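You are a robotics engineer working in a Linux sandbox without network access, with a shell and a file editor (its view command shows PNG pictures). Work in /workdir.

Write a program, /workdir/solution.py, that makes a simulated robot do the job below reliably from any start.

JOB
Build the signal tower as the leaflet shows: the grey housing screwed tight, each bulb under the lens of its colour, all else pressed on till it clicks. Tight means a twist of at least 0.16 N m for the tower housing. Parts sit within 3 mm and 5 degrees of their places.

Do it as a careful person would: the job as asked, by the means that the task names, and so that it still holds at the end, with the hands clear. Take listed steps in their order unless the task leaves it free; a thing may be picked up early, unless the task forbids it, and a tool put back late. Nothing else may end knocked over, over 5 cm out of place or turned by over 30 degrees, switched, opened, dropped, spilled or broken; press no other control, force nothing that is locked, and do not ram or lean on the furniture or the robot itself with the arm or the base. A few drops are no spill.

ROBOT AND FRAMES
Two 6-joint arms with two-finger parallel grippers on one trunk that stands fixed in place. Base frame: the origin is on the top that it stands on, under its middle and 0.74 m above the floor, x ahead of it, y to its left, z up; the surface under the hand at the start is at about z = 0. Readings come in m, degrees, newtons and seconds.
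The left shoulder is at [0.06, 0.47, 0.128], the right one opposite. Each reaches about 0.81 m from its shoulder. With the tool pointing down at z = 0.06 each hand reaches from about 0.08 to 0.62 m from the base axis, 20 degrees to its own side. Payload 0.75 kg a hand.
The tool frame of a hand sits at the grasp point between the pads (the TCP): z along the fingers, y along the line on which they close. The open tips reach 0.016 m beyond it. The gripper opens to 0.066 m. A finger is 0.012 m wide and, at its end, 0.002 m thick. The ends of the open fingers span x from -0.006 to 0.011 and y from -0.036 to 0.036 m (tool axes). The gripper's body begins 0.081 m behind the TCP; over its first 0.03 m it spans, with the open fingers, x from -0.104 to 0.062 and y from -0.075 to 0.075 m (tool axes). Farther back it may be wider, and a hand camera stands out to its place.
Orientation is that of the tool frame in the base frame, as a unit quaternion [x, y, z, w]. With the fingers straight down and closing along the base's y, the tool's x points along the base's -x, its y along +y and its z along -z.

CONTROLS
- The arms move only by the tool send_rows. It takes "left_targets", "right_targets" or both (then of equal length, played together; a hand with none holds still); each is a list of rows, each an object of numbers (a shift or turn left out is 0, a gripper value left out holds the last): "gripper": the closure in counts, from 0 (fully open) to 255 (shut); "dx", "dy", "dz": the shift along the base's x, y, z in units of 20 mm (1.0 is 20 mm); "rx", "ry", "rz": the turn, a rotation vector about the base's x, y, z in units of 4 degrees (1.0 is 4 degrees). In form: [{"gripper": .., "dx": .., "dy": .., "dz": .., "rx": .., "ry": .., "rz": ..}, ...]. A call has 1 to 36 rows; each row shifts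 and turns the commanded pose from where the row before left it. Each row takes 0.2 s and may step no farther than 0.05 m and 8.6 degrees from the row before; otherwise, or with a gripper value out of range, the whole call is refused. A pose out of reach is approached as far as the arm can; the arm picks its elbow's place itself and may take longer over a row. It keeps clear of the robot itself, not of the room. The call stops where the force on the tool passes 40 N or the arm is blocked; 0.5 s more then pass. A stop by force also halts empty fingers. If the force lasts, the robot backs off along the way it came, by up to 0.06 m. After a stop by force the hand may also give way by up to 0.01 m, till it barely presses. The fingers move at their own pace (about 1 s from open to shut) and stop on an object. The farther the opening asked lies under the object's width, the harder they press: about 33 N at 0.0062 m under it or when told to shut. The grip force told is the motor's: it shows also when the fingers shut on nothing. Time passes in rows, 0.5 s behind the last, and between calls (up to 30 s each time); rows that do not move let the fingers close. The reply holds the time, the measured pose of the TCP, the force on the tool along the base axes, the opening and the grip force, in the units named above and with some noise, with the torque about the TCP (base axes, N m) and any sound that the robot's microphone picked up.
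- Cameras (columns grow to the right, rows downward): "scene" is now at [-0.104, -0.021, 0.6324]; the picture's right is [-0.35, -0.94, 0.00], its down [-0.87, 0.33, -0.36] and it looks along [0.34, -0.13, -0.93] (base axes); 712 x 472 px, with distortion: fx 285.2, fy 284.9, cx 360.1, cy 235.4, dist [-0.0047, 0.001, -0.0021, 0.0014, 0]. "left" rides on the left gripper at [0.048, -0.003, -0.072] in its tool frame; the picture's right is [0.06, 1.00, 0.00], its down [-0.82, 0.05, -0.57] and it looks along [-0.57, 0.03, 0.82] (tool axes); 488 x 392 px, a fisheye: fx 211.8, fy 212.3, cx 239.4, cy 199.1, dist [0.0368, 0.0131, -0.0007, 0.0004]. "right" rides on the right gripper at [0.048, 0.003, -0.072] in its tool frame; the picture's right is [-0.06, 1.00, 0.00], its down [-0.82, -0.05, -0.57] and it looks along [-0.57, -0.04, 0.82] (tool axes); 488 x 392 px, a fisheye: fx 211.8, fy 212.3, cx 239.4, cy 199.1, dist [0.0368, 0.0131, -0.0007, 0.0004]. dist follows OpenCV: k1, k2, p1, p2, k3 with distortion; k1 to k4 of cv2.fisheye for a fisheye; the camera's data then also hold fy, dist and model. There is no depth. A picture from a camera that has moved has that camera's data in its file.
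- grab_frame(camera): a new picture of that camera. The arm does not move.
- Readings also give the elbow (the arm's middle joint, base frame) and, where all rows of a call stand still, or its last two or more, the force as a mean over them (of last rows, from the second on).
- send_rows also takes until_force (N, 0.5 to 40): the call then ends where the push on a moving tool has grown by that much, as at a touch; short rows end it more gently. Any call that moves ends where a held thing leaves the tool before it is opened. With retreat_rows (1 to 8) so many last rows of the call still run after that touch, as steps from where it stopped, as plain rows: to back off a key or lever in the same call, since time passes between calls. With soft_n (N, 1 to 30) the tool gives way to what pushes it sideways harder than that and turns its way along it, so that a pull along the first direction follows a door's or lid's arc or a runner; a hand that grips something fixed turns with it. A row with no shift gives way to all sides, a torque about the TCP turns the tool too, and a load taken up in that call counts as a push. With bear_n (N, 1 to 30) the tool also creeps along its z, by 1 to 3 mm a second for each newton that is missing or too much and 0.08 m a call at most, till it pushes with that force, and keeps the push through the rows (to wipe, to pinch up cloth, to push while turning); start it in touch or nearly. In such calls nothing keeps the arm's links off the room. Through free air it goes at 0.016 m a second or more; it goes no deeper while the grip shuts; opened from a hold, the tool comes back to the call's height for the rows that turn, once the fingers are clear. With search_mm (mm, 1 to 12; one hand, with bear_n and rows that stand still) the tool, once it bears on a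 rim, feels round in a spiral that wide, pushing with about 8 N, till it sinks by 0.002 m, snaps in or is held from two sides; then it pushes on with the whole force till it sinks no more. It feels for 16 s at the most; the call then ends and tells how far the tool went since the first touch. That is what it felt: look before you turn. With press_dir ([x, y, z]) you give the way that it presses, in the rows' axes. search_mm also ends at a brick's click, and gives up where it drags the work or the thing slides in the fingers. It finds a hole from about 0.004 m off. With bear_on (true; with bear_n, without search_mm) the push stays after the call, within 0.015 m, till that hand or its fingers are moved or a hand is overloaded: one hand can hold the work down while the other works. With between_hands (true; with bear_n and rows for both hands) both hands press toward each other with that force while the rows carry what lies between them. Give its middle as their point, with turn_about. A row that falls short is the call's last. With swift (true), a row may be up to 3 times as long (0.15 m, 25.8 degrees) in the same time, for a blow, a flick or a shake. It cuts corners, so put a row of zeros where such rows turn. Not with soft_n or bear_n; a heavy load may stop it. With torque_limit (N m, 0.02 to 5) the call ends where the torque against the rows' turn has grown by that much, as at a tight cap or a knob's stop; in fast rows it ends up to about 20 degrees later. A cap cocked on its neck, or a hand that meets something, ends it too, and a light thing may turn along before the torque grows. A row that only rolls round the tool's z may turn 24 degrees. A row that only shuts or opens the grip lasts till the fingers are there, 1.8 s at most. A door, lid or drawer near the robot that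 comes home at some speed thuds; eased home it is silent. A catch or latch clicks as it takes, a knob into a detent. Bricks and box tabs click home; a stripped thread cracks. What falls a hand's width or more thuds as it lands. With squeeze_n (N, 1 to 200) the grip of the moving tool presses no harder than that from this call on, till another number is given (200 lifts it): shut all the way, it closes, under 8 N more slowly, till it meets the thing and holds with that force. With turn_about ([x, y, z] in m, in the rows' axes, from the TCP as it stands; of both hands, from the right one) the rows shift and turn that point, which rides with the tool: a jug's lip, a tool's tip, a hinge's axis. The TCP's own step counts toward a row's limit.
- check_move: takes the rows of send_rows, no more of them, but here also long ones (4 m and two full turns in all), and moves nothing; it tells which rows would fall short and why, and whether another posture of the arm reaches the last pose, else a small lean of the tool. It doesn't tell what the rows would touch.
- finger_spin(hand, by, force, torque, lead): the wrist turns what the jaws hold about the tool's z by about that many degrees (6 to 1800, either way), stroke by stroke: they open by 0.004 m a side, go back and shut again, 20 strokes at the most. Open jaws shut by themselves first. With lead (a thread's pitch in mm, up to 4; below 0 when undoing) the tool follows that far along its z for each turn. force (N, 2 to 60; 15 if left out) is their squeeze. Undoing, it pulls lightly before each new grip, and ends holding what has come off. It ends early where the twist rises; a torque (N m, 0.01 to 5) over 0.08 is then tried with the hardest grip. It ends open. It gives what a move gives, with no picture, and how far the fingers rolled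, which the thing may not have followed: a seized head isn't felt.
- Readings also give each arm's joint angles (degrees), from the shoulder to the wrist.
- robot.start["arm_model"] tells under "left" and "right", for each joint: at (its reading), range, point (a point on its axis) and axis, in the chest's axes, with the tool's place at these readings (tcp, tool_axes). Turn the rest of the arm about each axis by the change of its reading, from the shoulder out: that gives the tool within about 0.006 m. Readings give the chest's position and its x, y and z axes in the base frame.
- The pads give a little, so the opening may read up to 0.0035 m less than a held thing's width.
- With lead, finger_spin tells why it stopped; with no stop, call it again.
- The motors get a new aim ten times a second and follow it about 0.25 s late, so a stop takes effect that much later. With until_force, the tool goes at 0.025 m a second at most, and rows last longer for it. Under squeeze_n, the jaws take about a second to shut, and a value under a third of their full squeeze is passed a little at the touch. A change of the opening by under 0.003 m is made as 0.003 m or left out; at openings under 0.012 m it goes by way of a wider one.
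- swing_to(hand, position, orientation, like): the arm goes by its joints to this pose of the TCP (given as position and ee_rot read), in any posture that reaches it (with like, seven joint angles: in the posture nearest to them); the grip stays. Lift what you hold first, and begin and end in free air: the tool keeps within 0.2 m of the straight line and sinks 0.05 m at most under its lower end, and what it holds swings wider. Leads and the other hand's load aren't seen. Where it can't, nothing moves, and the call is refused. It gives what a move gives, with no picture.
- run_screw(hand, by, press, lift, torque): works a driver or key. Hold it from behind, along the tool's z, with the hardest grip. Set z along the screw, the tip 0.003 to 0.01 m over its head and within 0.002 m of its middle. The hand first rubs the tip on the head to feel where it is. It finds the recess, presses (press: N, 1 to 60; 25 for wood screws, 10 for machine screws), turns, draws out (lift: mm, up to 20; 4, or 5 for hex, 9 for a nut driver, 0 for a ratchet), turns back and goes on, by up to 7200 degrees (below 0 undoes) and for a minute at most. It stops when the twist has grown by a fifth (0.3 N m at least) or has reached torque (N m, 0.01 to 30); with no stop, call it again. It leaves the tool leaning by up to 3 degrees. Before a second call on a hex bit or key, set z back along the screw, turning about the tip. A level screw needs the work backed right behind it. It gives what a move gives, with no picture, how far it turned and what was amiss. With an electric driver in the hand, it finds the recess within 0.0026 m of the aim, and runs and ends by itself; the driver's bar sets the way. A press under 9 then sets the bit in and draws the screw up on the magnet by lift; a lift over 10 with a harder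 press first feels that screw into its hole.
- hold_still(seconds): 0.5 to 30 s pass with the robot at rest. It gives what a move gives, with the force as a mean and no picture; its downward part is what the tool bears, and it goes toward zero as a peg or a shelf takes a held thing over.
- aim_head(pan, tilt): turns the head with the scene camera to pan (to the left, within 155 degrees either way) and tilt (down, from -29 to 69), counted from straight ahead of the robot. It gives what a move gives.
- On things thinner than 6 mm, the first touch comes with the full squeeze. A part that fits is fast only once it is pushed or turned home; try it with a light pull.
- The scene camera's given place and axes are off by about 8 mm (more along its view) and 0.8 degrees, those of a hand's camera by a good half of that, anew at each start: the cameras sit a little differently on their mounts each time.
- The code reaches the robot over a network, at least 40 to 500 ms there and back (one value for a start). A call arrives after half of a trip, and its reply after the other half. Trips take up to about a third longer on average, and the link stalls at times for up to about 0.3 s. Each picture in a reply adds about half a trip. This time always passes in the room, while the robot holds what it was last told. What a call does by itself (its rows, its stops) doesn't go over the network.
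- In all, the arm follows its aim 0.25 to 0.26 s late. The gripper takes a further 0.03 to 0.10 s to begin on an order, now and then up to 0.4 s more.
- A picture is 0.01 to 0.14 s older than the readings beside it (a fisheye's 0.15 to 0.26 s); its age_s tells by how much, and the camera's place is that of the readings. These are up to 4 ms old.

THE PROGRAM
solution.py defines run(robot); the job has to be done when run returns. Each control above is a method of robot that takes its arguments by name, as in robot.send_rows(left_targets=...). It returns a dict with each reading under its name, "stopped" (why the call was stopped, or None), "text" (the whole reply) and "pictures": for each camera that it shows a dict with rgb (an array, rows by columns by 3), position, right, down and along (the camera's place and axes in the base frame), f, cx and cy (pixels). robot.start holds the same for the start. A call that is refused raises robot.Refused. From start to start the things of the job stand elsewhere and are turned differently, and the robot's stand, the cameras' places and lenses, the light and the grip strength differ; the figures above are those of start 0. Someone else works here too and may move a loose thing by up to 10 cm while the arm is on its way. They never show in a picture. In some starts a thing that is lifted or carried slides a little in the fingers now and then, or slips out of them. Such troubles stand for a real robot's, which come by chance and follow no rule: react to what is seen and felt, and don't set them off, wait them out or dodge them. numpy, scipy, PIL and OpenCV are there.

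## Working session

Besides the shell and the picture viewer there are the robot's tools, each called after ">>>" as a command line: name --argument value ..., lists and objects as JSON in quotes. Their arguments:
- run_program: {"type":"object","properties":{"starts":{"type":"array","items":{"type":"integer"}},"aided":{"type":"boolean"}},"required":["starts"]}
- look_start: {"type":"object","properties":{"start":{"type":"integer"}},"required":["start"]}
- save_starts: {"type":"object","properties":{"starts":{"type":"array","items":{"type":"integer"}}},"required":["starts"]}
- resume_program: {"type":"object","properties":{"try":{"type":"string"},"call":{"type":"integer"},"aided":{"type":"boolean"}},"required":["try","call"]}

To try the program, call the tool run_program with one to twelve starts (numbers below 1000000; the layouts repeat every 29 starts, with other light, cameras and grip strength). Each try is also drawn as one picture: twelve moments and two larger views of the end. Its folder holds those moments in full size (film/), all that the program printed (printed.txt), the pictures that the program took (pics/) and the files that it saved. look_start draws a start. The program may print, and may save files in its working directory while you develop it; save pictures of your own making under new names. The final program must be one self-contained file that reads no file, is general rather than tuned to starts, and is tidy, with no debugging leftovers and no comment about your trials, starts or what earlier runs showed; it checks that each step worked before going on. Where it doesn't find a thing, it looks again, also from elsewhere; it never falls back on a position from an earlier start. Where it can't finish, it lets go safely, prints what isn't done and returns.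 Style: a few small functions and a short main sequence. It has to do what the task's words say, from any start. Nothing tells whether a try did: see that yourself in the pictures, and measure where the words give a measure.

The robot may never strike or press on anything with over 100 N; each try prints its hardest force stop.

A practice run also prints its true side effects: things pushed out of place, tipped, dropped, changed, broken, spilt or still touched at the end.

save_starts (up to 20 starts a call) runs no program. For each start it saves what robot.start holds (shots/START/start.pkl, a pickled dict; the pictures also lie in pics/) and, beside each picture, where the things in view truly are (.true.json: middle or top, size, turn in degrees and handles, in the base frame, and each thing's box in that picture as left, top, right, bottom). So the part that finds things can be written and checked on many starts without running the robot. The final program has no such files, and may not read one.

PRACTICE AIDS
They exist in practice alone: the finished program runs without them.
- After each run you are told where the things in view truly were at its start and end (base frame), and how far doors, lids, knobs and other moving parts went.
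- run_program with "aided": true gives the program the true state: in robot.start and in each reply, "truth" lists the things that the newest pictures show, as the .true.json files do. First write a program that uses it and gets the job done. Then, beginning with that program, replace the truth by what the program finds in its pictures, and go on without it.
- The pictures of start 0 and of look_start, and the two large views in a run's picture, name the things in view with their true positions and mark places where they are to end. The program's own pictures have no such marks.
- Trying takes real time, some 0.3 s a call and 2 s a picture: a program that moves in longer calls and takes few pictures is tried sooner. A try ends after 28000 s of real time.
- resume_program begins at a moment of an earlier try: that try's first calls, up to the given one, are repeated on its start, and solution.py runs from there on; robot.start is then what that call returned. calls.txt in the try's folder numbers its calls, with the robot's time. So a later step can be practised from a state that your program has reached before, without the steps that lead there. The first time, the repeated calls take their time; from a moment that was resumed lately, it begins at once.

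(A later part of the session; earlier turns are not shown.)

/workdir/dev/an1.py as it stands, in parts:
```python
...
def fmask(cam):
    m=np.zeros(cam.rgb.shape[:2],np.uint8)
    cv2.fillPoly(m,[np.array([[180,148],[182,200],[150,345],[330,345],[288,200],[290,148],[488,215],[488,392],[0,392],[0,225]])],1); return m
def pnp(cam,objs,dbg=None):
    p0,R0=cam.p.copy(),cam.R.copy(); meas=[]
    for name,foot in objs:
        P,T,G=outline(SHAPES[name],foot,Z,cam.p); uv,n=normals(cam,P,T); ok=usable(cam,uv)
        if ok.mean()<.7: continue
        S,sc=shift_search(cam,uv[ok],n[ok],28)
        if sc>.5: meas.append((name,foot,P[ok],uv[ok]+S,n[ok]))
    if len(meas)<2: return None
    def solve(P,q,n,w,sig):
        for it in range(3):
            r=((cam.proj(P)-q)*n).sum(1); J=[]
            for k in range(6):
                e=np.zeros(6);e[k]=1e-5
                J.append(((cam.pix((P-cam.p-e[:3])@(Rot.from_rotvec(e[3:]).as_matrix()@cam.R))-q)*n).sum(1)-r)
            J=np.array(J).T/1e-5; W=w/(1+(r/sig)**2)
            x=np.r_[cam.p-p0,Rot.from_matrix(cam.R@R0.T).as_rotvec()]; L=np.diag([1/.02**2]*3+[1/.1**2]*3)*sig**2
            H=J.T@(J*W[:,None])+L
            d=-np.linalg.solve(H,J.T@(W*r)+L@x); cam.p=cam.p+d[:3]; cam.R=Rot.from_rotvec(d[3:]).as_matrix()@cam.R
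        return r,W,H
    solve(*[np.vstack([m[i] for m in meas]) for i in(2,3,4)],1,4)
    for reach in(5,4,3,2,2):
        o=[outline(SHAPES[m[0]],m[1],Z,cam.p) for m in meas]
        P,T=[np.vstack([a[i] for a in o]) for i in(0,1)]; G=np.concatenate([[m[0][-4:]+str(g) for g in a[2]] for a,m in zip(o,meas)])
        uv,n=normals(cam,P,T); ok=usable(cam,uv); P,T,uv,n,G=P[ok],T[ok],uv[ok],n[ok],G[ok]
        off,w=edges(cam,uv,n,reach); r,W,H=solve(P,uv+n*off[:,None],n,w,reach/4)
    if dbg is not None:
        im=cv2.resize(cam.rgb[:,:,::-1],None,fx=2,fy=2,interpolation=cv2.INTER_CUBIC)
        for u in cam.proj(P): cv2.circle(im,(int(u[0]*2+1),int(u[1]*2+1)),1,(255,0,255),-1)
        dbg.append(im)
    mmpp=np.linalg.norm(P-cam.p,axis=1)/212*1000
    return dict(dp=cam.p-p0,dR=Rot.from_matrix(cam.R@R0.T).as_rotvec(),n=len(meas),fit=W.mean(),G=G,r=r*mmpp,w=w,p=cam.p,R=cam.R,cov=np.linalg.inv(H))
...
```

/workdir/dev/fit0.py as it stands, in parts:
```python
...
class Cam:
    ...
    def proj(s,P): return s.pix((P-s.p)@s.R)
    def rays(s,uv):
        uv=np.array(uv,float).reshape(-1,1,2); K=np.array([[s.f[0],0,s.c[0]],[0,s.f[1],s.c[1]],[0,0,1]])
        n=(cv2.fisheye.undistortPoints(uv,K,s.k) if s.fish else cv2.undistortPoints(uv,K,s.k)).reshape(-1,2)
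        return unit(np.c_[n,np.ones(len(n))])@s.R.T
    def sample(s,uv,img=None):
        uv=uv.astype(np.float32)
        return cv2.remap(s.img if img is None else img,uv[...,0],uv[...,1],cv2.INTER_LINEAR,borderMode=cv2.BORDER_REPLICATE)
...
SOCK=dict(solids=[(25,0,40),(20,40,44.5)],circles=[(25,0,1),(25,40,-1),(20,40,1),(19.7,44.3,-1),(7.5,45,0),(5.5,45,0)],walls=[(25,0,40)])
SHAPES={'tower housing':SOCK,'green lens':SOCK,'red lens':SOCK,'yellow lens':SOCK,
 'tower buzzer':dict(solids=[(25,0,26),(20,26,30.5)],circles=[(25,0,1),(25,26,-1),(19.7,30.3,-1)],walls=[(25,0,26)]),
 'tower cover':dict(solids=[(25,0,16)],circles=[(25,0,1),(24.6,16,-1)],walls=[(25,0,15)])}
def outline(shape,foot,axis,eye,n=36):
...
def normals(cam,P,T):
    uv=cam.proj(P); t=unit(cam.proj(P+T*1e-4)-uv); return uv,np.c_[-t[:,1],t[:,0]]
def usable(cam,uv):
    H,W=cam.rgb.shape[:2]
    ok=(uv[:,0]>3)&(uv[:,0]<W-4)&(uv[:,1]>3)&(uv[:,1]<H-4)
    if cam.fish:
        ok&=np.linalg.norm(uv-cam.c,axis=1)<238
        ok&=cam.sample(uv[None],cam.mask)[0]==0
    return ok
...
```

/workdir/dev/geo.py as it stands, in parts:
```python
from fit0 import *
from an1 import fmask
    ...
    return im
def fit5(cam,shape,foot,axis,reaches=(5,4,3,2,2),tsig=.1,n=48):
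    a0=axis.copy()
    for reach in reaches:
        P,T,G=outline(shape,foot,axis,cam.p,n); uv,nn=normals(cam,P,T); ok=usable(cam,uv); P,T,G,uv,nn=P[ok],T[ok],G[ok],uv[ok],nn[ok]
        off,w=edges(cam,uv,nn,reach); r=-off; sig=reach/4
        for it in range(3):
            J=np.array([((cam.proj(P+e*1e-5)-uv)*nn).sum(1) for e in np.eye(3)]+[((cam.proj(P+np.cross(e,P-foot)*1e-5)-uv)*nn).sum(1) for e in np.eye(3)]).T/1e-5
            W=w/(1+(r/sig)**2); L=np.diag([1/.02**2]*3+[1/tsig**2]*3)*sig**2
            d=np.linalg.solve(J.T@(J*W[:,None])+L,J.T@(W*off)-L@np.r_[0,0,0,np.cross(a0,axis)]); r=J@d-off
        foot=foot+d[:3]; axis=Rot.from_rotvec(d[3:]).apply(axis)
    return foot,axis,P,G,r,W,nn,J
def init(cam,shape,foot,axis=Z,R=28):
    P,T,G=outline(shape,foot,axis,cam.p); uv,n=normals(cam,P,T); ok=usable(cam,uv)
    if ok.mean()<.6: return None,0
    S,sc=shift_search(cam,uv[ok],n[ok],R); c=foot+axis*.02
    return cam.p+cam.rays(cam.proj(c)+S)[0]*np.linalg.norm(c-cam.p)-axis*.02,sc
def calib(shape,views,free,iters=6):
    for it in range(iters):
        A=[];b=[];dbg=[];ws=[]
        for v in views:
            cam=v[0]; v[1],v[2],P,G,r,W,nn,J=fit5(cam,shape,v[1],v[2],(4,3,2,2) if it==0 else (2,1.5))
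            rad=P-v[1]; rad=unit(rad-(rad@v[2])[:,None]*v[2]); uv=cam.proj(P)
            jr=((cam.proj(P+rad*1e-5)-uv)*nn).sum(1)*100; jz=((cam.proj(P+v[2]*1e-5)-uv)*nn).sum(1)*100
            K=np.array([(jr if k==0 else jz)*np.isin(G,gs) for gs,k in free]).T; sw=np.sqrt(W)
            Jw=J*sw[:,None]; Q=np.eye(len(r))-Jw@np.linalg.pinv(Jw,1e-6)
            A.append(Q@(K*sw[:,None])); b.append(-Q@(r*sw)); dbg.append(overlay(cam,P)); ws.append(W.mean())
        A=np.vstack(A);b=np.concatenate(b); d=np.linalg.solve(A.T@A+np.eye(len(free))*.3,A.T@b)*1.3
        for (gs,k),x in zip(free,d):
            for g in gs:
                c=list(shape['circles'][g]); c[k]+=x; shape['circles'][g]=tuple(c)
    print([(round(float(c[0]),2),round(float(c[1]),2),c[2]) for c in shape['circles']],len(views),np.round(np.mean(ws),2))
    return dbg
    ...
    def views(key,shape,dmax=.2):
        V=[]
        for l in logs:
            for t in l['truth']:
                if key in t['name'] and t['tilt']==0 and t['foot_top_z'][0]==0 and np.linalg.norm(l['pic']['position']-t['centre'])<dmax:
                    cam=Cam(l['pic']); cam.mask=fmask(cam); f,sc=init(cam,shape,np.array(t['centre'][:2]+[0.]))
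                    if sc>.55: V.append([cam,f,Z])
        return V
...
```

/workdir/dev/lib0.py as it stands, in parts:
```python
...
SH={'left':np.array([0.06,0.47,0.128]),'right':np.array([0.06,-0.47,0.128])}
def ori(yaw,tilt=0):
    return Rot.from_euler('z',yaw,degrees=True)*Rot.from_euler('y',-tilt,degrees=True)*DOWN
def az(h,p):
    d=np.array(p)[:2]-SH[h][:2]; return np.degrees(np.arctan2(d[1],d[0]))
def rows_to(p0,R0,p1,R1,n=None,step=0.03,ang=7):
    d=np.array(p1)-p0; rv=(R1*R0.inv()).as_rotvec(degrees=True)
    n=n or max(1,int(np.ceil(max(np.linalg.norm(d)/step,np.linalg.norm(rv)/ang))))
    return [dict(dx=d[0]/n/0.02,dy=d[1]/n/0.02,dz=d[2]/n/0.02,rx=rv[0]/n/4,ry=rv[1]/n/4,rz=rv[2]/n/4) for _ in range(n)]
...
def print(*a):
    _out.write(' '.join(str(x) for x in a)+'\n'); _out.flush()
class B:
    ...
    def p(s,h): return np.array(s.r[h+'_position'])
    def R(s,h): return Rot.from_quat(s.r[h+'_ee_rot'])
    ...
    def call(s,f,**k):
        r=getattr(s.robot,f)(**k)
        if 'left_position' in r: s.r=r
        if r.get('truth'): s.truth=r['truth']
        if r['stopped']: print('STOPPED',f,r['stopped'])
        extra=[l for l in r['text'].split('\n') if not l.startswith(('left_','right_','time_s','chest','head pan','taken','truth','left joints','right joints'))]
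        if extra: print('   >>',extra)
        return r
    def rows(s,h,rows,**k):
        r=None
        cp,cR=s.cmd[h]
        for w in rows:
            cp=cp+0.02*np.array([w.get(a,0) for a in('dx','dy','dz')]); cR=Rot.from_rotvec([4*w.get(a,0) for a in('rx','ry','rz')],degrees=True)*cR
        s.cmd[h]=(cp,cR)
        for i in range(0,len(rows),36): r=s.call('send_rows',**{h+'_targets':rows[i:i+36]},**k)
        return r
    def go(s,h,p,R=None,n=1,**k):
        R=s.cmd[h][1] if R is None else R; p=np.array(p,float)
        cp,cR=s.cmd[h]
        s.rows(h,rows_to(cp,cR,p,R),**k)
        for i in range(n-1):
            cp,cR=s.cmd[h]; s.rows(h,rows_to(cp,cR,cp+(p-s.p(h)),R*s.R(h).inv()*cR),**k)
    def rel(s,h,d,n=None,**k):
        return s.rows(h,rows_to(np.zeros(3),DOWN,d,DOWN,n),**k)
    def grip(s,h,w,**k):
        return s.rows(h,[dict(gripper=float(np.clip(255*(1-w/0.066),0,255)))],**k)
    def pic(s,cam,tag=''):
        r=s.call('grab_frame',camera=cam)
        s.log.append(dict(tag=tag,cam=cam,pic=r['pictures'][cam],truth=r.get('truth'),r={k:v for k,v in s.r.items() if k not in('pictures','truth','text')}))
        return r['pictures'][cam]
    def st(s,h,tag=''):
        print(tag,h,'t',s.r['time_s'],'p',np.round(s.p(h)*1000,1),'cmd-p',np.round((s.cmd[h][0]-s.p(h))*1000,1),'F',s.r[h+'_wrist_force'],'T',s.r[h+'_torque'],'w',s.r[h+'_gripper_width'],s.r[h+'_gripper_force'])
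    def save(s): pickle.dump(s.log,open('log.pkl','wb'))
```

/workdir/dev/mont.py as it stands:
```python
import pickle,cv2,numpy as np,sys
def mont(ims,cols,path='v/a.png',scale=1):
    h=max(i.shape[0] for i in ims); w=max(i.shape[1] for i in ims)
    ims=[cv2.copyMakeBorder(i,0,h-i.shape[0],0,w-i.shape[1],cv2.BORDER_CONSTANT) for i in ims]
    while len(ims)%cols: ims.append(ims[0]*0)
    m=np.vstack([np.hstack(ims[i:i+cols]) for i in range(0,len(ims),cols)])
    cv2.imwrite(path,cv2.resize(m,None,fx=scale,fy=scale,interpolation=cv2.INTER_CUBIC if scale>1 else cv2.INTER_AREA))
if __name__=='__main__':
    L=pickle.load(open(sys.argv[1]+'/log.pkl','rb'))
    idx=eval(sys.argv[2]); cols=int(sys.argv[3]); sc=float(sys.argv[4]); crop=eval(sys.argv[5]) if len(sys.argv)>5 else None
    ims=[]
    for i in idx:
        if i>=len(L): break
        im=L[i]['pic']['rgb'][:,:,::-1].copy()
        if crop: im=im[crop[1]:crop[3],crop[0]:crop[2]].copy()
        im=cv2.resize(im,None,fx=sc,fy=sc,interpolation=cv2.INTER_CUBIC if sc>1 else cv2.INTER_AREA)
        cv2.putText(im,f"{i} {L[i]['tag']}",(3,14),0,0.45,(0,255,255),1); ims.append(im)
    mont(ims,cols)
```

View /workdir/v/a.png

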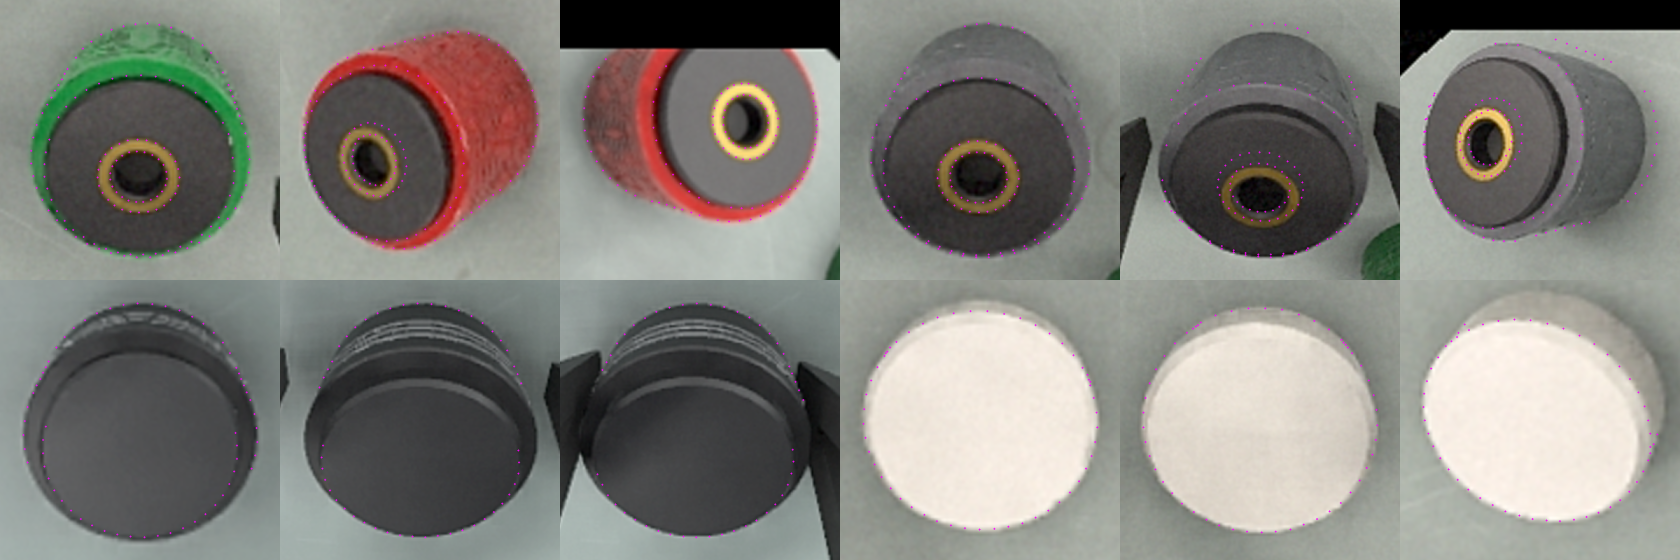

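```bash
cd /workdir/dev; cat > fit1.py <<'EOF'
from fit0 import *
import fit0
UP=np.array([0,0,1.])
TINTS={'red':(1,-.5,-.5),'green':(-.8,1,-.2),'yellow':(.6,.4,-1),'dark':(-.5,-.5,-.5),'white':(2,-1.2,.2)}
TI={k:i for i,k in enumerate(TINTS)}
def prep(cam):
    img=np.sqrt(cam.rgb.astype(np.float32)/255); px=img[::3,::3].reshape(-1,3)
    lum=px.mean(1); g=(px[:,1]-px[:,0])/(lum+1e-3); b=(px[:,2]-px[:,1])/(lum+1e-3)
    sel=(lum>.6)&(lum<.93)&(g>0.0)&(g<.14)&(abs(b)<.07)
    ref=np.median(px[sel],0); cam.ref=ref
    img=cv2.GaussianBlur(img/ref,(0,0),.6)-1
    cam.maps=img@np.array(list(TINTS.values()),np.float32).T
def socketed(t):
    c=[(25,0,1,t,1),(25,40,-1,t,1),(21,40,1,t,-1 if t!='dark' else 1),(9,45,0,'yellow',1),(6.2,45,0,'yellow',-1),(21,44.2,-1,'dark',1)]
    return dict(solids=[(25,0,40),(21,40,44.5)],circles=c,walls=[(25,0,40,t,1)])
SHAPES={'tower housing':socketed('dark'),'green lens':socketed('green'),'red lens':socketed('red'),'yellow lens':socketed('yellow'),
 'tower buzzer':dict(solids=[(25,0,26),(21,26,30.5)],circles=[(25,0,1,'dark',1),(25,25.5,-1,'dark',1),(21,30.2,-1,'dark',1)],walls=[(25,0,26,'dark',1)]),
 'tower cover':dict(solids=[(25,0,16)],circles=[(25,0,1,'white',1),(25,15.8,-1,'white',1)],walls=[(25,0,15,'white',1)])}
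def outline(shape,foot,axis,eye,n=36):
    s=dict(solids=shape['solids'],circles=[c[:3] for c in shape['circles']],walls=[w[:3] for w in shape['walls']])
    P,T,G=fit0.outline(s,foot,axis,eye,n)
    e=[shape['circles'][g] if g<20 else shape['walls'][g-20] for g in G]
    return P,T,G,np.array([TI[x[3]] for x in e]),np.array([x[4] for x in e])
def look(cam,uv,ch):
    sh=uv.shape[:-1]; uv=uv.reshape(len(ch),-1,2); out=np.zeros(uv.shape[:2],np.float32)
    for c in set(ch.tolist()): out[ch==c]=cam.sample(uv[ch==c],np.ascontiguousarray(cam.maps[...,c]))
    return out.reshape(sh)
def edges(cam,uv,n,ch,sg,reach):
    s=np.arange(-reach-1.5,reach+1.51,0.5)
    prof=look(cam,uv[:,None]+n[:,None]*s[:,None],ch)*sg[:,None]
    g=prof[:,:-4]-prof[:,4:]; s=s[2:-2]
    m=g[:,1:-1]; peak=(m>=g[:,2:])&(m>g[:,:-2])&(m>0)
    sc=np.where(peak,np.sqrt(abs(m))*np.exp(-.5*(s[1:-1]/reach)**2),0)
    i=sc.argmax(1)+1; k=np.arange(len(uv)); a,b,c=g[k,i-1],g[k,i],g[k,i+1]
    off=s[i]+.25*(a-c)/np.minimum(a-2*b+c,-1e-9)
    w=np.clip((b-.025)/.1,0,1)*(sc.max(1)>0)
    return np.where(w>0,off,0),w
def search(cam,shape,foot,axis,R=30,scales=(.86,.93,1,1.07,1.15),step=1.5):
    mid=foot+axis*.03; best=(-1,None); d=np.linalg.norm(mid-cam.p)
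    g=np.arange(-R,R+.1,step); S=np.stack(np.meshgrid(g,g),-1).reshape(-1,2)
    for k in scales:
        f=foot+(mid-cam.p)*(k-1)
        P,T,G,ch,sg=outline(shape,f,axis,cam.p,24); uv,n=normals(cam,P,T); ok=usable(cam,uv)
        if ok.mean()<.5: continue
        uv,n,ch,sg=uv[ok],n[ok],ch[ok],sg[ok]; q=uv[:,None]+S
        sc=np.clip((look(cam,q-1.8*n[:,None],ch)-look(cam,q+1.8*n[:,None],ch))*sg[:,None]/.2,-.3,1).mean(0)
        if sc.max()>best[0]:
            m=f+axis*.03; ray=cam.rays(cam.proj(m)+S[sc.argmax()])[0]
            best=(sc.max(),cam.p+ray*d*k-axis*.03)
    return best[1],best[0]
def fit5(cam,shape,foot,axis,reaches=(6,4,3,2,2),tsig=.1,n=48):
    a0=axis.copy()
    for reach in reaches:
        P,T,G,ch,sg=outline(shape,foot,axis,cam.p,n); uv,nn=normals(cam,P,T); ok=usable(cam,uv); P,G,uv,nn,ch,sg=P[ok],G[ok],uv[ok],nn[ok],ch[ok],sg[ok]
        off,w=edges(cam,uv,nn,ch,sg,reach); r=-off; sig=reach/4
        J=np.array([((cam.proj(P+e*1e-5)-uv)*nn).sum(1) for e in np.eye(3)]+[((cam.proj(P+np.cross(e,P-foot)*1e-5)-uv)*nn).sum(1) for e in np.eye(3)]).T/1e-5
        for it in range(4):
            W=w/(1+(r/sig/(3 if it==0 else 1))**2); L=np.diag([1/.02**2]*3+[1/tsig**2]*3)*(2*sig)**2
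            d=np.linalg.solve(J.T@(J*W[:,None])+L,J.T@(W*off)-L@np.r_[0,0,0,np.cross(a0,axis)]); r=J@d-off
        foot=foot+d[:3]; axis=Rot.from_rotvec(d[3:]).apply(axis)
    return foot,axis,P,G,r,W,nn,J
EOF
python3 - <<'EOF'
s=open('geo.py').read()
s=s.replace("from fit0 import *","from fit1 import *")
i=s.index("def fit5"); j=s.index("def calib"); s=s[:i]+s[j:]
s=s.replace("(4,3,2,2) if it==0","(6,4,3,2,2) if it==0").replace("cam.mask=fmask(cam); f,sc=init(cam,shape,np.array(t['centre'][:2]+[0.]))","cam.mask=fmask(cam); prep(cam); f,sc=search(cam,shape,np.array(t['centre'][:2]+[0.]),Z)").replace("if sc>.55","if sc>.4")
i=s.index("    out=[]")
s=s[:i]+"""    out=[]
    for key in('green lens','red lens','yellow lens','tower housing'):
        s1=copy.deepcopy(SHAPES[key]); out+=calib(s1,views(key,s1,.23),[([0],1),([1,2],1),([2],0),([3],0),([4],0),([5],0)])[:3]
    s=SHAPES['tower buzzer']; out+=calib(s,views('buzzer',s,.25),[([1],1),([2],0)])[:3]
    s=SHAPES['tower cover']; out+=calib(s,views('cover',s),[([1],0)])[:3]
    mont(out,6,'/workdir/v/a.png',.6)
"""
open('geo.py','w').write(s)
EOF
time python3 geo.py
```

```text
[(25.0, -1.91, 1), (25.0, 41.0, -1), (21.14, 41.0, 1), (9.58, 45.0, 0), (5.22, 45.0, 0), (21.56, 44.2, -1)] 6 0.58
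[(25.0, -0.97, 1), (25.0, 40.81, -1), (21.04, 40.81, 1), (9.6, 45.0, 0), (5.25, 45.0, 0), (21.44, 44.2, -1)] 6 0.48
[(25.0, -0.51, 1), (25.0, 41.17, -1), (20.94, 41.17, 1), (9.7, 45.0, 0), (5.08, 45.0, 0), (21.05, 44.2, -1)] 8 0.65
[(25.0, 1.75, 1), (25.0, 39.51, -1), (21.17, 39.51, 1), (9.25, 45.0, 0), (5.71, 45.0, 0), (21.18, 44.2, -1)] 12 0.62
[(25.0, 0.0, 1), (25.0, 29.72, -1), (24.69, 30.2, -1)] 15 0.62
[(25.0, 0.0, 1), (25.41, 15.8, -1)] 6 0.59
real	0m7.128s
user	0m6.604s
sys	0m1.013s
```

View /workdir/v/a.png

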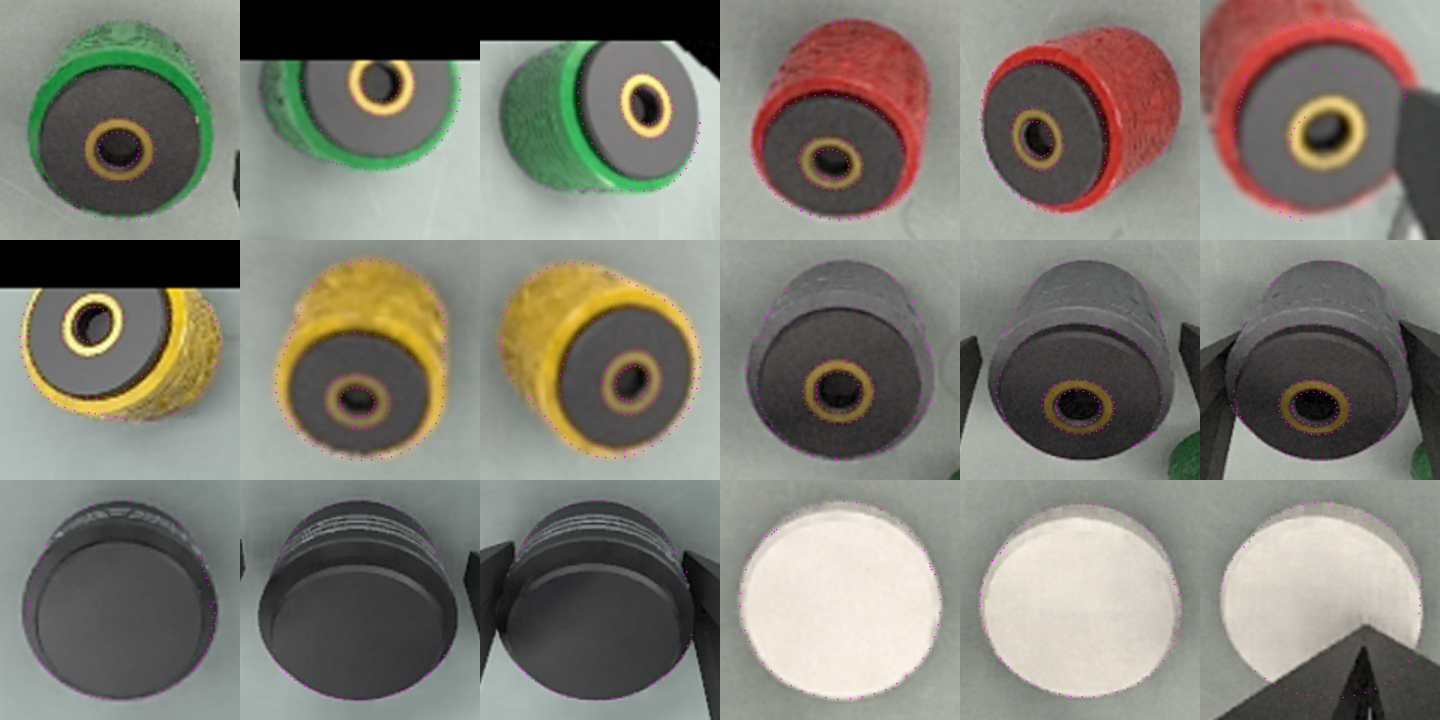

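```bash
cd /workdir/dev; python3 - <<'EOF'
s=open('fit1.py').read()
s=s.replace("img=cv2.GaussianBlur(img/ref,(0,0),.6)-1","img=cv2.GaussianBlur((img/ref)**2,(0,0),.6)*.6-.6; cam.img=img")
s=s.replace("""    w=np.clip((b-.025)/.1,0,1)*(sc.max(1)>0)
""","""    w=np.clip((b-.025)/.1,0,1)*(sc.max(1)>0)
    if reach<=2:
        s=np.arange(-2,2.01,.5); prof=cam.sample(uv[:,None]+n[:,None]*(off[:,None]+s)[...,None])
        g=np.linalg.norm(prof[:,2:]-prof[:,:-2],axis=2); i=g[:,1:-1].argmax(1)+1
        a,b,c=g[k,i-1],g[k,i],g[k,i+1]; off=off+s[i+1]+np.clip(.25*(a-c)/np.minimum(a-2*b+c,-1e-9),-.3,.3)
""")
open('fit1.py','w').write(s)
s=open('an1.py').read()
s=s.replace("from fit0 import *","from fit1 import *")
i=s.index("        P,T,G=outline(SHAPES[name]"); j=s.index("    if len(meas)<2")
s=s[:i]+"""        if np.linalg.norm(foot-cam.p)>.42: continue
        P,T,G,ch,sg=outline(SHAPES[name],foot,Z,cam.p); uv,n=normals(cam,P,T); ok=usable(cam,uv)
        if ok.mean()<.7: continue
        f,sc=search(cam,SHAPES[name],foot,Z,24)
        if sc>.5: meas.append((name,foot,P[ok],cam.proj(P[ok]+f-foot),n[ok]))
"""+s[j:]
s=s.replace("P,T=[np.vstack([a[i] for a in o]) for i in(0,1)]","P,T,ch,sg=[np.concatenate([a[i] for a in o]) for i in(0,1,3,4)]").replace("edges(cam,uv,n,reach)","edges(cam,uv,n,ch[ok],sg[ok],reach)").replace("cam.mask=fmask(cam)","cam.mask=fmask(cam); prep(cam)")
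open('an1.py','w').write(s)
EOF
python3 geo.py; python3 an1.py ../runs/005_start1 ../runs/005_start9 ../runs/005_start16 | tail -1
cat > an2.py <<'EOF'
import pickle,numpy as np
from scipy.spatial.transform import Rotation as Rot
np.set_printoptions(suppress=True,linewidth=200)
def chain(h,q):
    sg=1 if h=='left' else -1
    q=np.radians([-sg*q[0],q[1],q[3],q[4],q[5],q[6]]); R=np.eye(3); p=np.array([.06,.47*sg,.128]); A=[];Pp=[]
    def rot(a,t): return Rot.from_rotvec(np.array(a)*t).as_matrix()
    for ax,t,off in (((0,0,1),q[0],(0,0,0)),((0,1,0),q[1],(.06,0,.3)),((0,1,0),q[2]-np.pi/2,(.2,0,0)),((-sg,0,0),q[3],(.1,0,0)),((0,1,0),q[4],(.105,0,0)),((-sg,0,0),q[5],(.0947,0,0))):
        A.append(R@ax);Pp.append(p.copy()); R=R@rot(ax,t); p=p+R@off
    return np.array(A),np.array(Pp),p,R@np.array([[0,0,1],[0,1,0],[-1,0,0]])
if __name__=='__main__':
  D=pickle.load(open('../v/pnp.pkl','rb'))
  for run,res in D.items():
    for h in('right','left'):
        rs=[o for o in res if o['l']['cam']==h]; A=[];b=[];Js=[];fk=[]
        for o in rs:
            r=o['l']['r']; ax,pt,p,R=chain(h,r[h+'_joint angles']); c=o['pic']['position']
            fk.append(np.r_[(p-r[h+'_position'])*1000,np.degrees((Rot.from_matrix(R)*Rot.from_quat(r[h+'_ee_rot']).inv()).as_rotvec())])
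            J=np.vstack([np.c_[np.cross(ax,c-pt),ax],np.c_[R.T,np.zeros((3,3))],np.c_[np.zeros((3,3)),R.T]]).T
            C=o['cov']*.3+np.diag([.0007**2]*3+[.002**2]*3); Wm=np.linalg.cholesky(np.linalg.inv(C)).T
            A.append(Wm@J);b.append(Wm@np.r_[o['dp'],o['dR']]);Js.append(J)
        pr=np.diag(1/np.array([.04]*6+[.003]*3+[.007]*3))
        x=np.linalg.lstsq(np.vstack(A+[pr]),np.concatenate(b+[np.zeros(12)]),rcond=None)[0]
        print(run,h,len(rs),'fk',np.round(np.mean(fk,0),1),np.round(np.std(fk,0),1)); print('  joints',np.round(np.degrees(x[:6]),2),'mount',np.round(x[6:9]*1000,1),np.round(np.degrees(x[9:]),2))
        e=np.array([np.r_[o['dp'],o['dR']]-J@x for o,J in zip(rs,Js)])*np.array([1000]*3+[57.3]*3)
        print('  rms',np.round(np.sqrt((e**2).mean(0)),2),'meas sd',np.round(np.median([np.sqrt(np.diag(o['cov'])*.3) for o in rs],0)*np.array([1000]*3+[57.3]*3),2), 'chi',np.round([np.linalg.norm(a@x-c) for a,c in zip(A,b)],1))
EOF
python3 an2.py
```

```text
[(25.0, -0.71, 1), (25.0, 39.66, -1), (21.55, 39.66, 1), (8.86, 45.0, 0), (6.32, 45.0, 0), (21.25, 44.2, -1)] 6 0.62
[(25.0, -0.71, 1), (25.0, 39.73, -1), (21.64, 39.73, 1), (8.89, 45.0, 0), (6.31, 45.0, 0), (21.38, 44.2, -1)] 6 0.58
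[(25.0, 0.83, 1), (25.0, 39.59, -1), (21.1, 39.59, 1), (8.87, 45.0, 0), (6.09, 45.0, 0), (20.71, 44.2, -1)] 8 0.67
[(25.0, 1.48, 1), (25.0, 39.6, -1), (21.08, 39.6, 1), (8.79, 45.0, 0), (6.4, 45.0, 0), (21.13, 44.2, -1)] 12 0.69
[(25.0, 0.0, 1), (25.0, 29.99, -1), (24.9, 30.2, -1)] 15 0.63
[(25.0, 0.0, 1), (25.52, 15.8, -1)] 6 0.57
{'lens0': (0.29, 670), 'lens1': (0.32, 584), 'lens2': (-0.13, 672), 'lens3': (0.05, 1020), 'lens4': (0.36, 808), 'lens5': (0.04, 742), 'over0': (0.91, 259), 'over1': (0.47, 597), 'over20': (0.85, 2), 'sing0': (0.41, 326), 'sing1': (0.42, 445), 'sing2': (0.01, 312), 'sing3': (0.07, 475), 'sing4': (0.37, 380), 'sing5': (-0.23, 382), 'zzer0': (0.46, 280), 'zzer1': (0.23, 336), 'zzer2': (-0.71, 260)}
../runs/005_start1 right 9 fk [ 0.3  0.2 -0.2 -0.   0.   0. ] [0.3 0.2 0.2 0.1 0.  0.1]
  joints [ 1.85  0.69 -0.69 -4.27 -0.5   3.1 ] mount [ 7.6  4.4 -9.7] [0.01 0.19 0.03]
  rms [2.35 1.98 1.7  0.5  0.61 0.19] meas sd [1.11 1.41 0.74 0.31 0.32 0.15] chi [4.8 3.7 3.8 2.2 3.7 4.2 4.2 3.5 2.2]
../runs/005_start1 left 4 fk [ 0.4 -0.2 -0.4  0.1  0.   0. ] [0.2 0.1 0.2 0.1 0.1 0.1]
  joints [-0.37 -0.64  2.18 -0.33 -2.17 -2.  ] mount [ 1.6  4.5 -9. ] [-0.02 -0.99 -0.01]
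  rms [8.21 3.46 2.16 0.49 0.93 1.45] meas sd [2.41 1.51 0.78 0.28 0.46 0.09] chi [ 4.9 11.5  2.2  5.2]
../runs/005_start9 right 10 fk [ 0.3  0.3 -0.1 -0.   0.   0.1] [0.2 0.2 0.2 0.  0.  0.1]
  joints [-0.62 -0.15  0.03  2.06  0.16 -0.55] mount [-1.1 -0.7  0.1] [-0.17  0.03 -0.01]
  rms [0.89 0.94 0.63 0.21 0.18 0.1 ] meas sd [0.84 0.46 0.26 0.1  0.21 0.05] chi [1.3 2.3 1.9 1.2 2.7 1.7 2.4 2.2 2.2 2.2]
../runs/005_start9 left 6 fk [ 0.1 -0.3 -0.3  0.1  0.1 -0. ] [0.1 0.1 0.3 0.1 0.1 0. ]
  joints [-0.04 -0.88  1.35  2.23 -2.6  -3.68] mount [ 4.4  0.5 -7.2] [ 0.05 -0.11  0.09]
  rms [1.96 3.07 1.58 0.41 0.52 0.19] meas sd [1.6  0.96 0.83 0.19 0.41 0.12] chi [3.2 3.8 4.5 2.  3.3 2.7]
../runs/005_start16 right 9 fk [ 0.1  0.2 -0.2 -0.   0.   0. ] [0.3 0.2 0.3 0.  0.  0. ]
  joints [ 0.87  0.31  0.11 -2.11 -1.    4.18] mount [ 0.1  3.6 -0.7] [0.15 0.24 0.07]
  rms [0.82 1.85 0.94 0.31 0.24 0.27] meas sd [1.11 0.91 0.5  0.22 0.3  0.08] chi [1.5 3.4 1.7 2.1 2.6 2.3 2.2 2.3 2.1]
../runs/005_start16 left 9 fk [ 0.3 -0.2 -0.1  0.   0.  -0. ] [0.2 0.2 0.3 0.1 0.1 0. ]
  joints [ 0.42 -0.52  0.41  1.57 -0.84 -0.33] mount [ 3.1  1.7 -6. ] [ 0.65  0.48 -0.02]
  rms [3.59 4.43 2.84 0.89 0.72 0.4 ] meas sd [2.4  1.93 1.19 0.45 0.46 0.14] chi [2.4 4.5 3.2 1.6 1.5 3.  4.4 4.1 4. ]
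```

```bash
cd /workdir/dev; cat > kin0.py <<'EOF'
AXES=np.array([[0,0,1.],[0,1,0],[0,1,0],[1,0,0],[0,1,0],[1,0,0]])
LINKS=np.array([[0,0,0],[.06,0,.3],[.2,0,0],[.1,0,0],[.105,0,0],[.095,0,0]])
TOOL=np.array([[0,0,1.],[0,1,0],[-1,0,0]])
def rotv(v): return Rot.from_rotvec(v).as_matrix()
def fk(h,q):
    R=np.eye(3);p=SH[h].copy();A=[];P=[]
    for a,l,t in zip(AXES,LINKS,q-np.array([0,0,np.pi/2,0,0,0])):
        A.append(R@a);P.append(p);R=R@rotv(a*t);p=p+R@l
    return p,R@TOOL,np.array(A),np.array(P)
def ik(h,p,R,near):
    w=p-.2*R[:,2]-SH[h]; a=np.arctan2(w[1],w[0]); r=np.hypot(w[0],w[1]); d=np.linalg.norm(w); L1=np.hypot(.06,.3); L2=.3; o=np.arctan2(.06,.3)
    e=np.arccos(np.clip((d*d-L1*L1-L2*L2)/(2*L1*L2),-1,1)); s=np.arctan2(r,w[2])-np.arctan2(L2*np.sin(e),L1+L2*np.cos(e))-o; e=e+o
    M=(rotv([0,0,a])@rotv([0,s+e-np.pi/2,0])).T@R@TOOL.T
    b=np.arccos(np.clip(M[0,0],-1,1)); q4=np.arctan2(M[1,0],-M[2,0]); q6=np.arctan2(M[0,1],M[0,2])
    wrap=lambda x:(x+np.pi)%(2*np.pi)-np.pi
    c=[np.array([a,s,e,q4,b,q6]),np.array([a,s,e,wrap(q4+np.pi),-b,wrap(q6+np.pi)])]
    return min(c,key=lambda q:abs(q-near).sum())
def qread(b,h):
    j=np.radians(b.r[h+'_joint angles']); sg=-1 if h=='left' else 1
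    return ik(h,b.p(h),b.R(h).as_matrix(),np.array([sg*j[0],j[1],j[3],sg*j[4],j[5],sg*j[6]]))
EOF
python3 - <<'EOF'
s=open('lib0.py').read()
s=s.replace("'left joints','right joints')","'left joints','right joints','stops so far')")
s=s.replace("        if r['stopped']: print('STOPPED',f,r['stopped'])\n","")
s=s.replace("        for i in range(0,len(rows),36): r=s.call('send_rows',**{h+'_targets':rows[i:i+36]},**k)\n","        for i in range(0,len(rows),36): r=s.call('send_rows',**{h+'_targets':rows[i:i+36]},**k)\n        if 'commanded pose is now the measured' in r['text']: s.cmd[h]=(s.p(h),s.R(h))\n")
open('lib0.py','w').write(s)
EOF
cat > e3.py <<'EOF'
def run(robot):
    b=B(robot); D=[]
    b.go('left',[0.2,0.47,0.25],ori(0))
    h='right'
    def lag():
        q=qread(b,h); return np.degrees(ik(h,b.cmd[h][0],b.cmd[h][1].as_matrix(),q)-q)
    for p,t,yaw in (([0.25,-0.3,0.12],0,0),([0.25,-0.02,0.12],0,0),([0.25,0.0,0.22],20,0),([0.2,-0.05,0.14],-50,120)):
        R=ori(az(h,p)+yaw,t)
        b.call('swing_to',hand=h,position=p,orientation=list(R.as_quat())); b.cmd[h]=(np.array(p),R)
        q0=ik(h,np.array(p),R.as_matrix(),qread(b,h)); print('pose',p,np.round(np.degrees(q0)),'lag',np.round(lag(),2))
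        for amp,n in ((3,2),(0,2),(-3,2),(0,2),(.5,1),(1,1),(.5,1),(0,1),(-.5,1),(-1,1),(-1.5,1),(-1.5,1),(-1.5,5)):
            pp,RR,_,_=fk(h,q0+np.radians(amp)*np.array([1,1,-1,1,1,1]))
            b.rows(h,rows_to(*b.cmd[h],pp,Rot.from_matrix(RR),n)); print(amp,np.round(lag(),2),b.r[h+'_wrist_force'],b.r[h+'_torque'])
    p=np.array([0.17,-0.22,0.06]);R=ori(az(h,p))
    b.go(h,[0.17,-0.22,0.15],R); b.go(h,p,R); b.grip(h,0); b.st(h,'hover')
    b.rel(h,[0,0,-0.06],n=12,until_force=6); b.st(h,'touch')
    b.rows(h,[{}]*2); b.st(h,'still')
    b.rows(h,[{}]*10,bear_n=15); b.st(h,'bear15')
    b.rows(h,[{}]*2); b.st(h,'still')
    b.rows(h,[{}]*10,bear_n=30); b.st(h,'bear30')
    b.rows(h,[{}]*2); b.st(h,'still')
    b.rel(h,[0,0,0.04]); b.st(h,'up')
    b.rel(h,[0,0,-0.03]); b.st(h,'down')
    for i in range(14): b.rel(h,[0,0,-0.004]); b.st(h,'push')
    b.rel(h,[0,0,0.06]); b.st(h,'up')
    for g in (0,50,100,150,200,230,255):
        b.rows(h,[dict(gripper=g)]); b.st(h,g); b.pic(h,'g%d'%g)
    b.save()
EOF
cat lib0.py kin0.py e3.py > ../solution.py
```

```text
(no output)
```

>>> run_program --starts '[1]'

```text
start 1: the program ran to its end; ended at 115 s after 97 calls; force stops 5, the hardest at 53 N; side effects: none; picture: runs/007_start1/film.png
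truly, at the start (base frame, m): tower housing middle [0.307, -0.358, 0.023], turned 57.0 degrees; green bulb middle [0.379, 0.028, 0.008], turned -168.0 degrees; green lens middle [0.347, -0.272, 0.023], turned -76.0 degrees; yellow bulb middle [0.403, 0.08, 0.008], turned 3.0 degrees; yellow lens middle [0.156, 0.113, 0.023], turned 47.0 degrees; red bulb middle [0.367, -0.038, 0.008], turned -122.0 degrees; red lens middle [0.402, -0.134, 0.023], turned 13.0 degrees; tower buzzer middle [0.189, 0.35, 0.016], turned 162.0 degrees; tower cover middle [0.295, -0.125, 0.009], turned -71.0 degrees; bulb block middle [0.29, 0.215, 0.008], turned -90.0 degrees; signal tower leaflet middle [0.605, 0.022, 0.133], turned -80.0 degrees
truly, at the end (base frame, m): tower housing middle [0.307, -0.358, 0.023], turned 57.0 degrees; green bulb middle [0.379, 0.028, 0.008], turned -168.0 degrees; green lens middle [0.347, -0.272, 0.023], turned -76.0 degrees; yellow bulb middle [0.403, 0.08, 0.008], turned 3.0 degrees; yellow lens middle [0.156, 0.113, 0.023], turned 47.0 degrees; red bulb middle [0.367, -0.038, 0.008], turned -122.0 degrees; red lens middle [0.402, -0.134, 0.023], turned 13.0 degrees; tower buzzer middle [0.189, 0.35, 0.016], turned 162.0 degrees; tower cover middle [0.295, -0.125, 0.009], turned -71.0 degrees; bulb block middle [0.29, 0.215, 0.008], turned -90.0 degrees
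```

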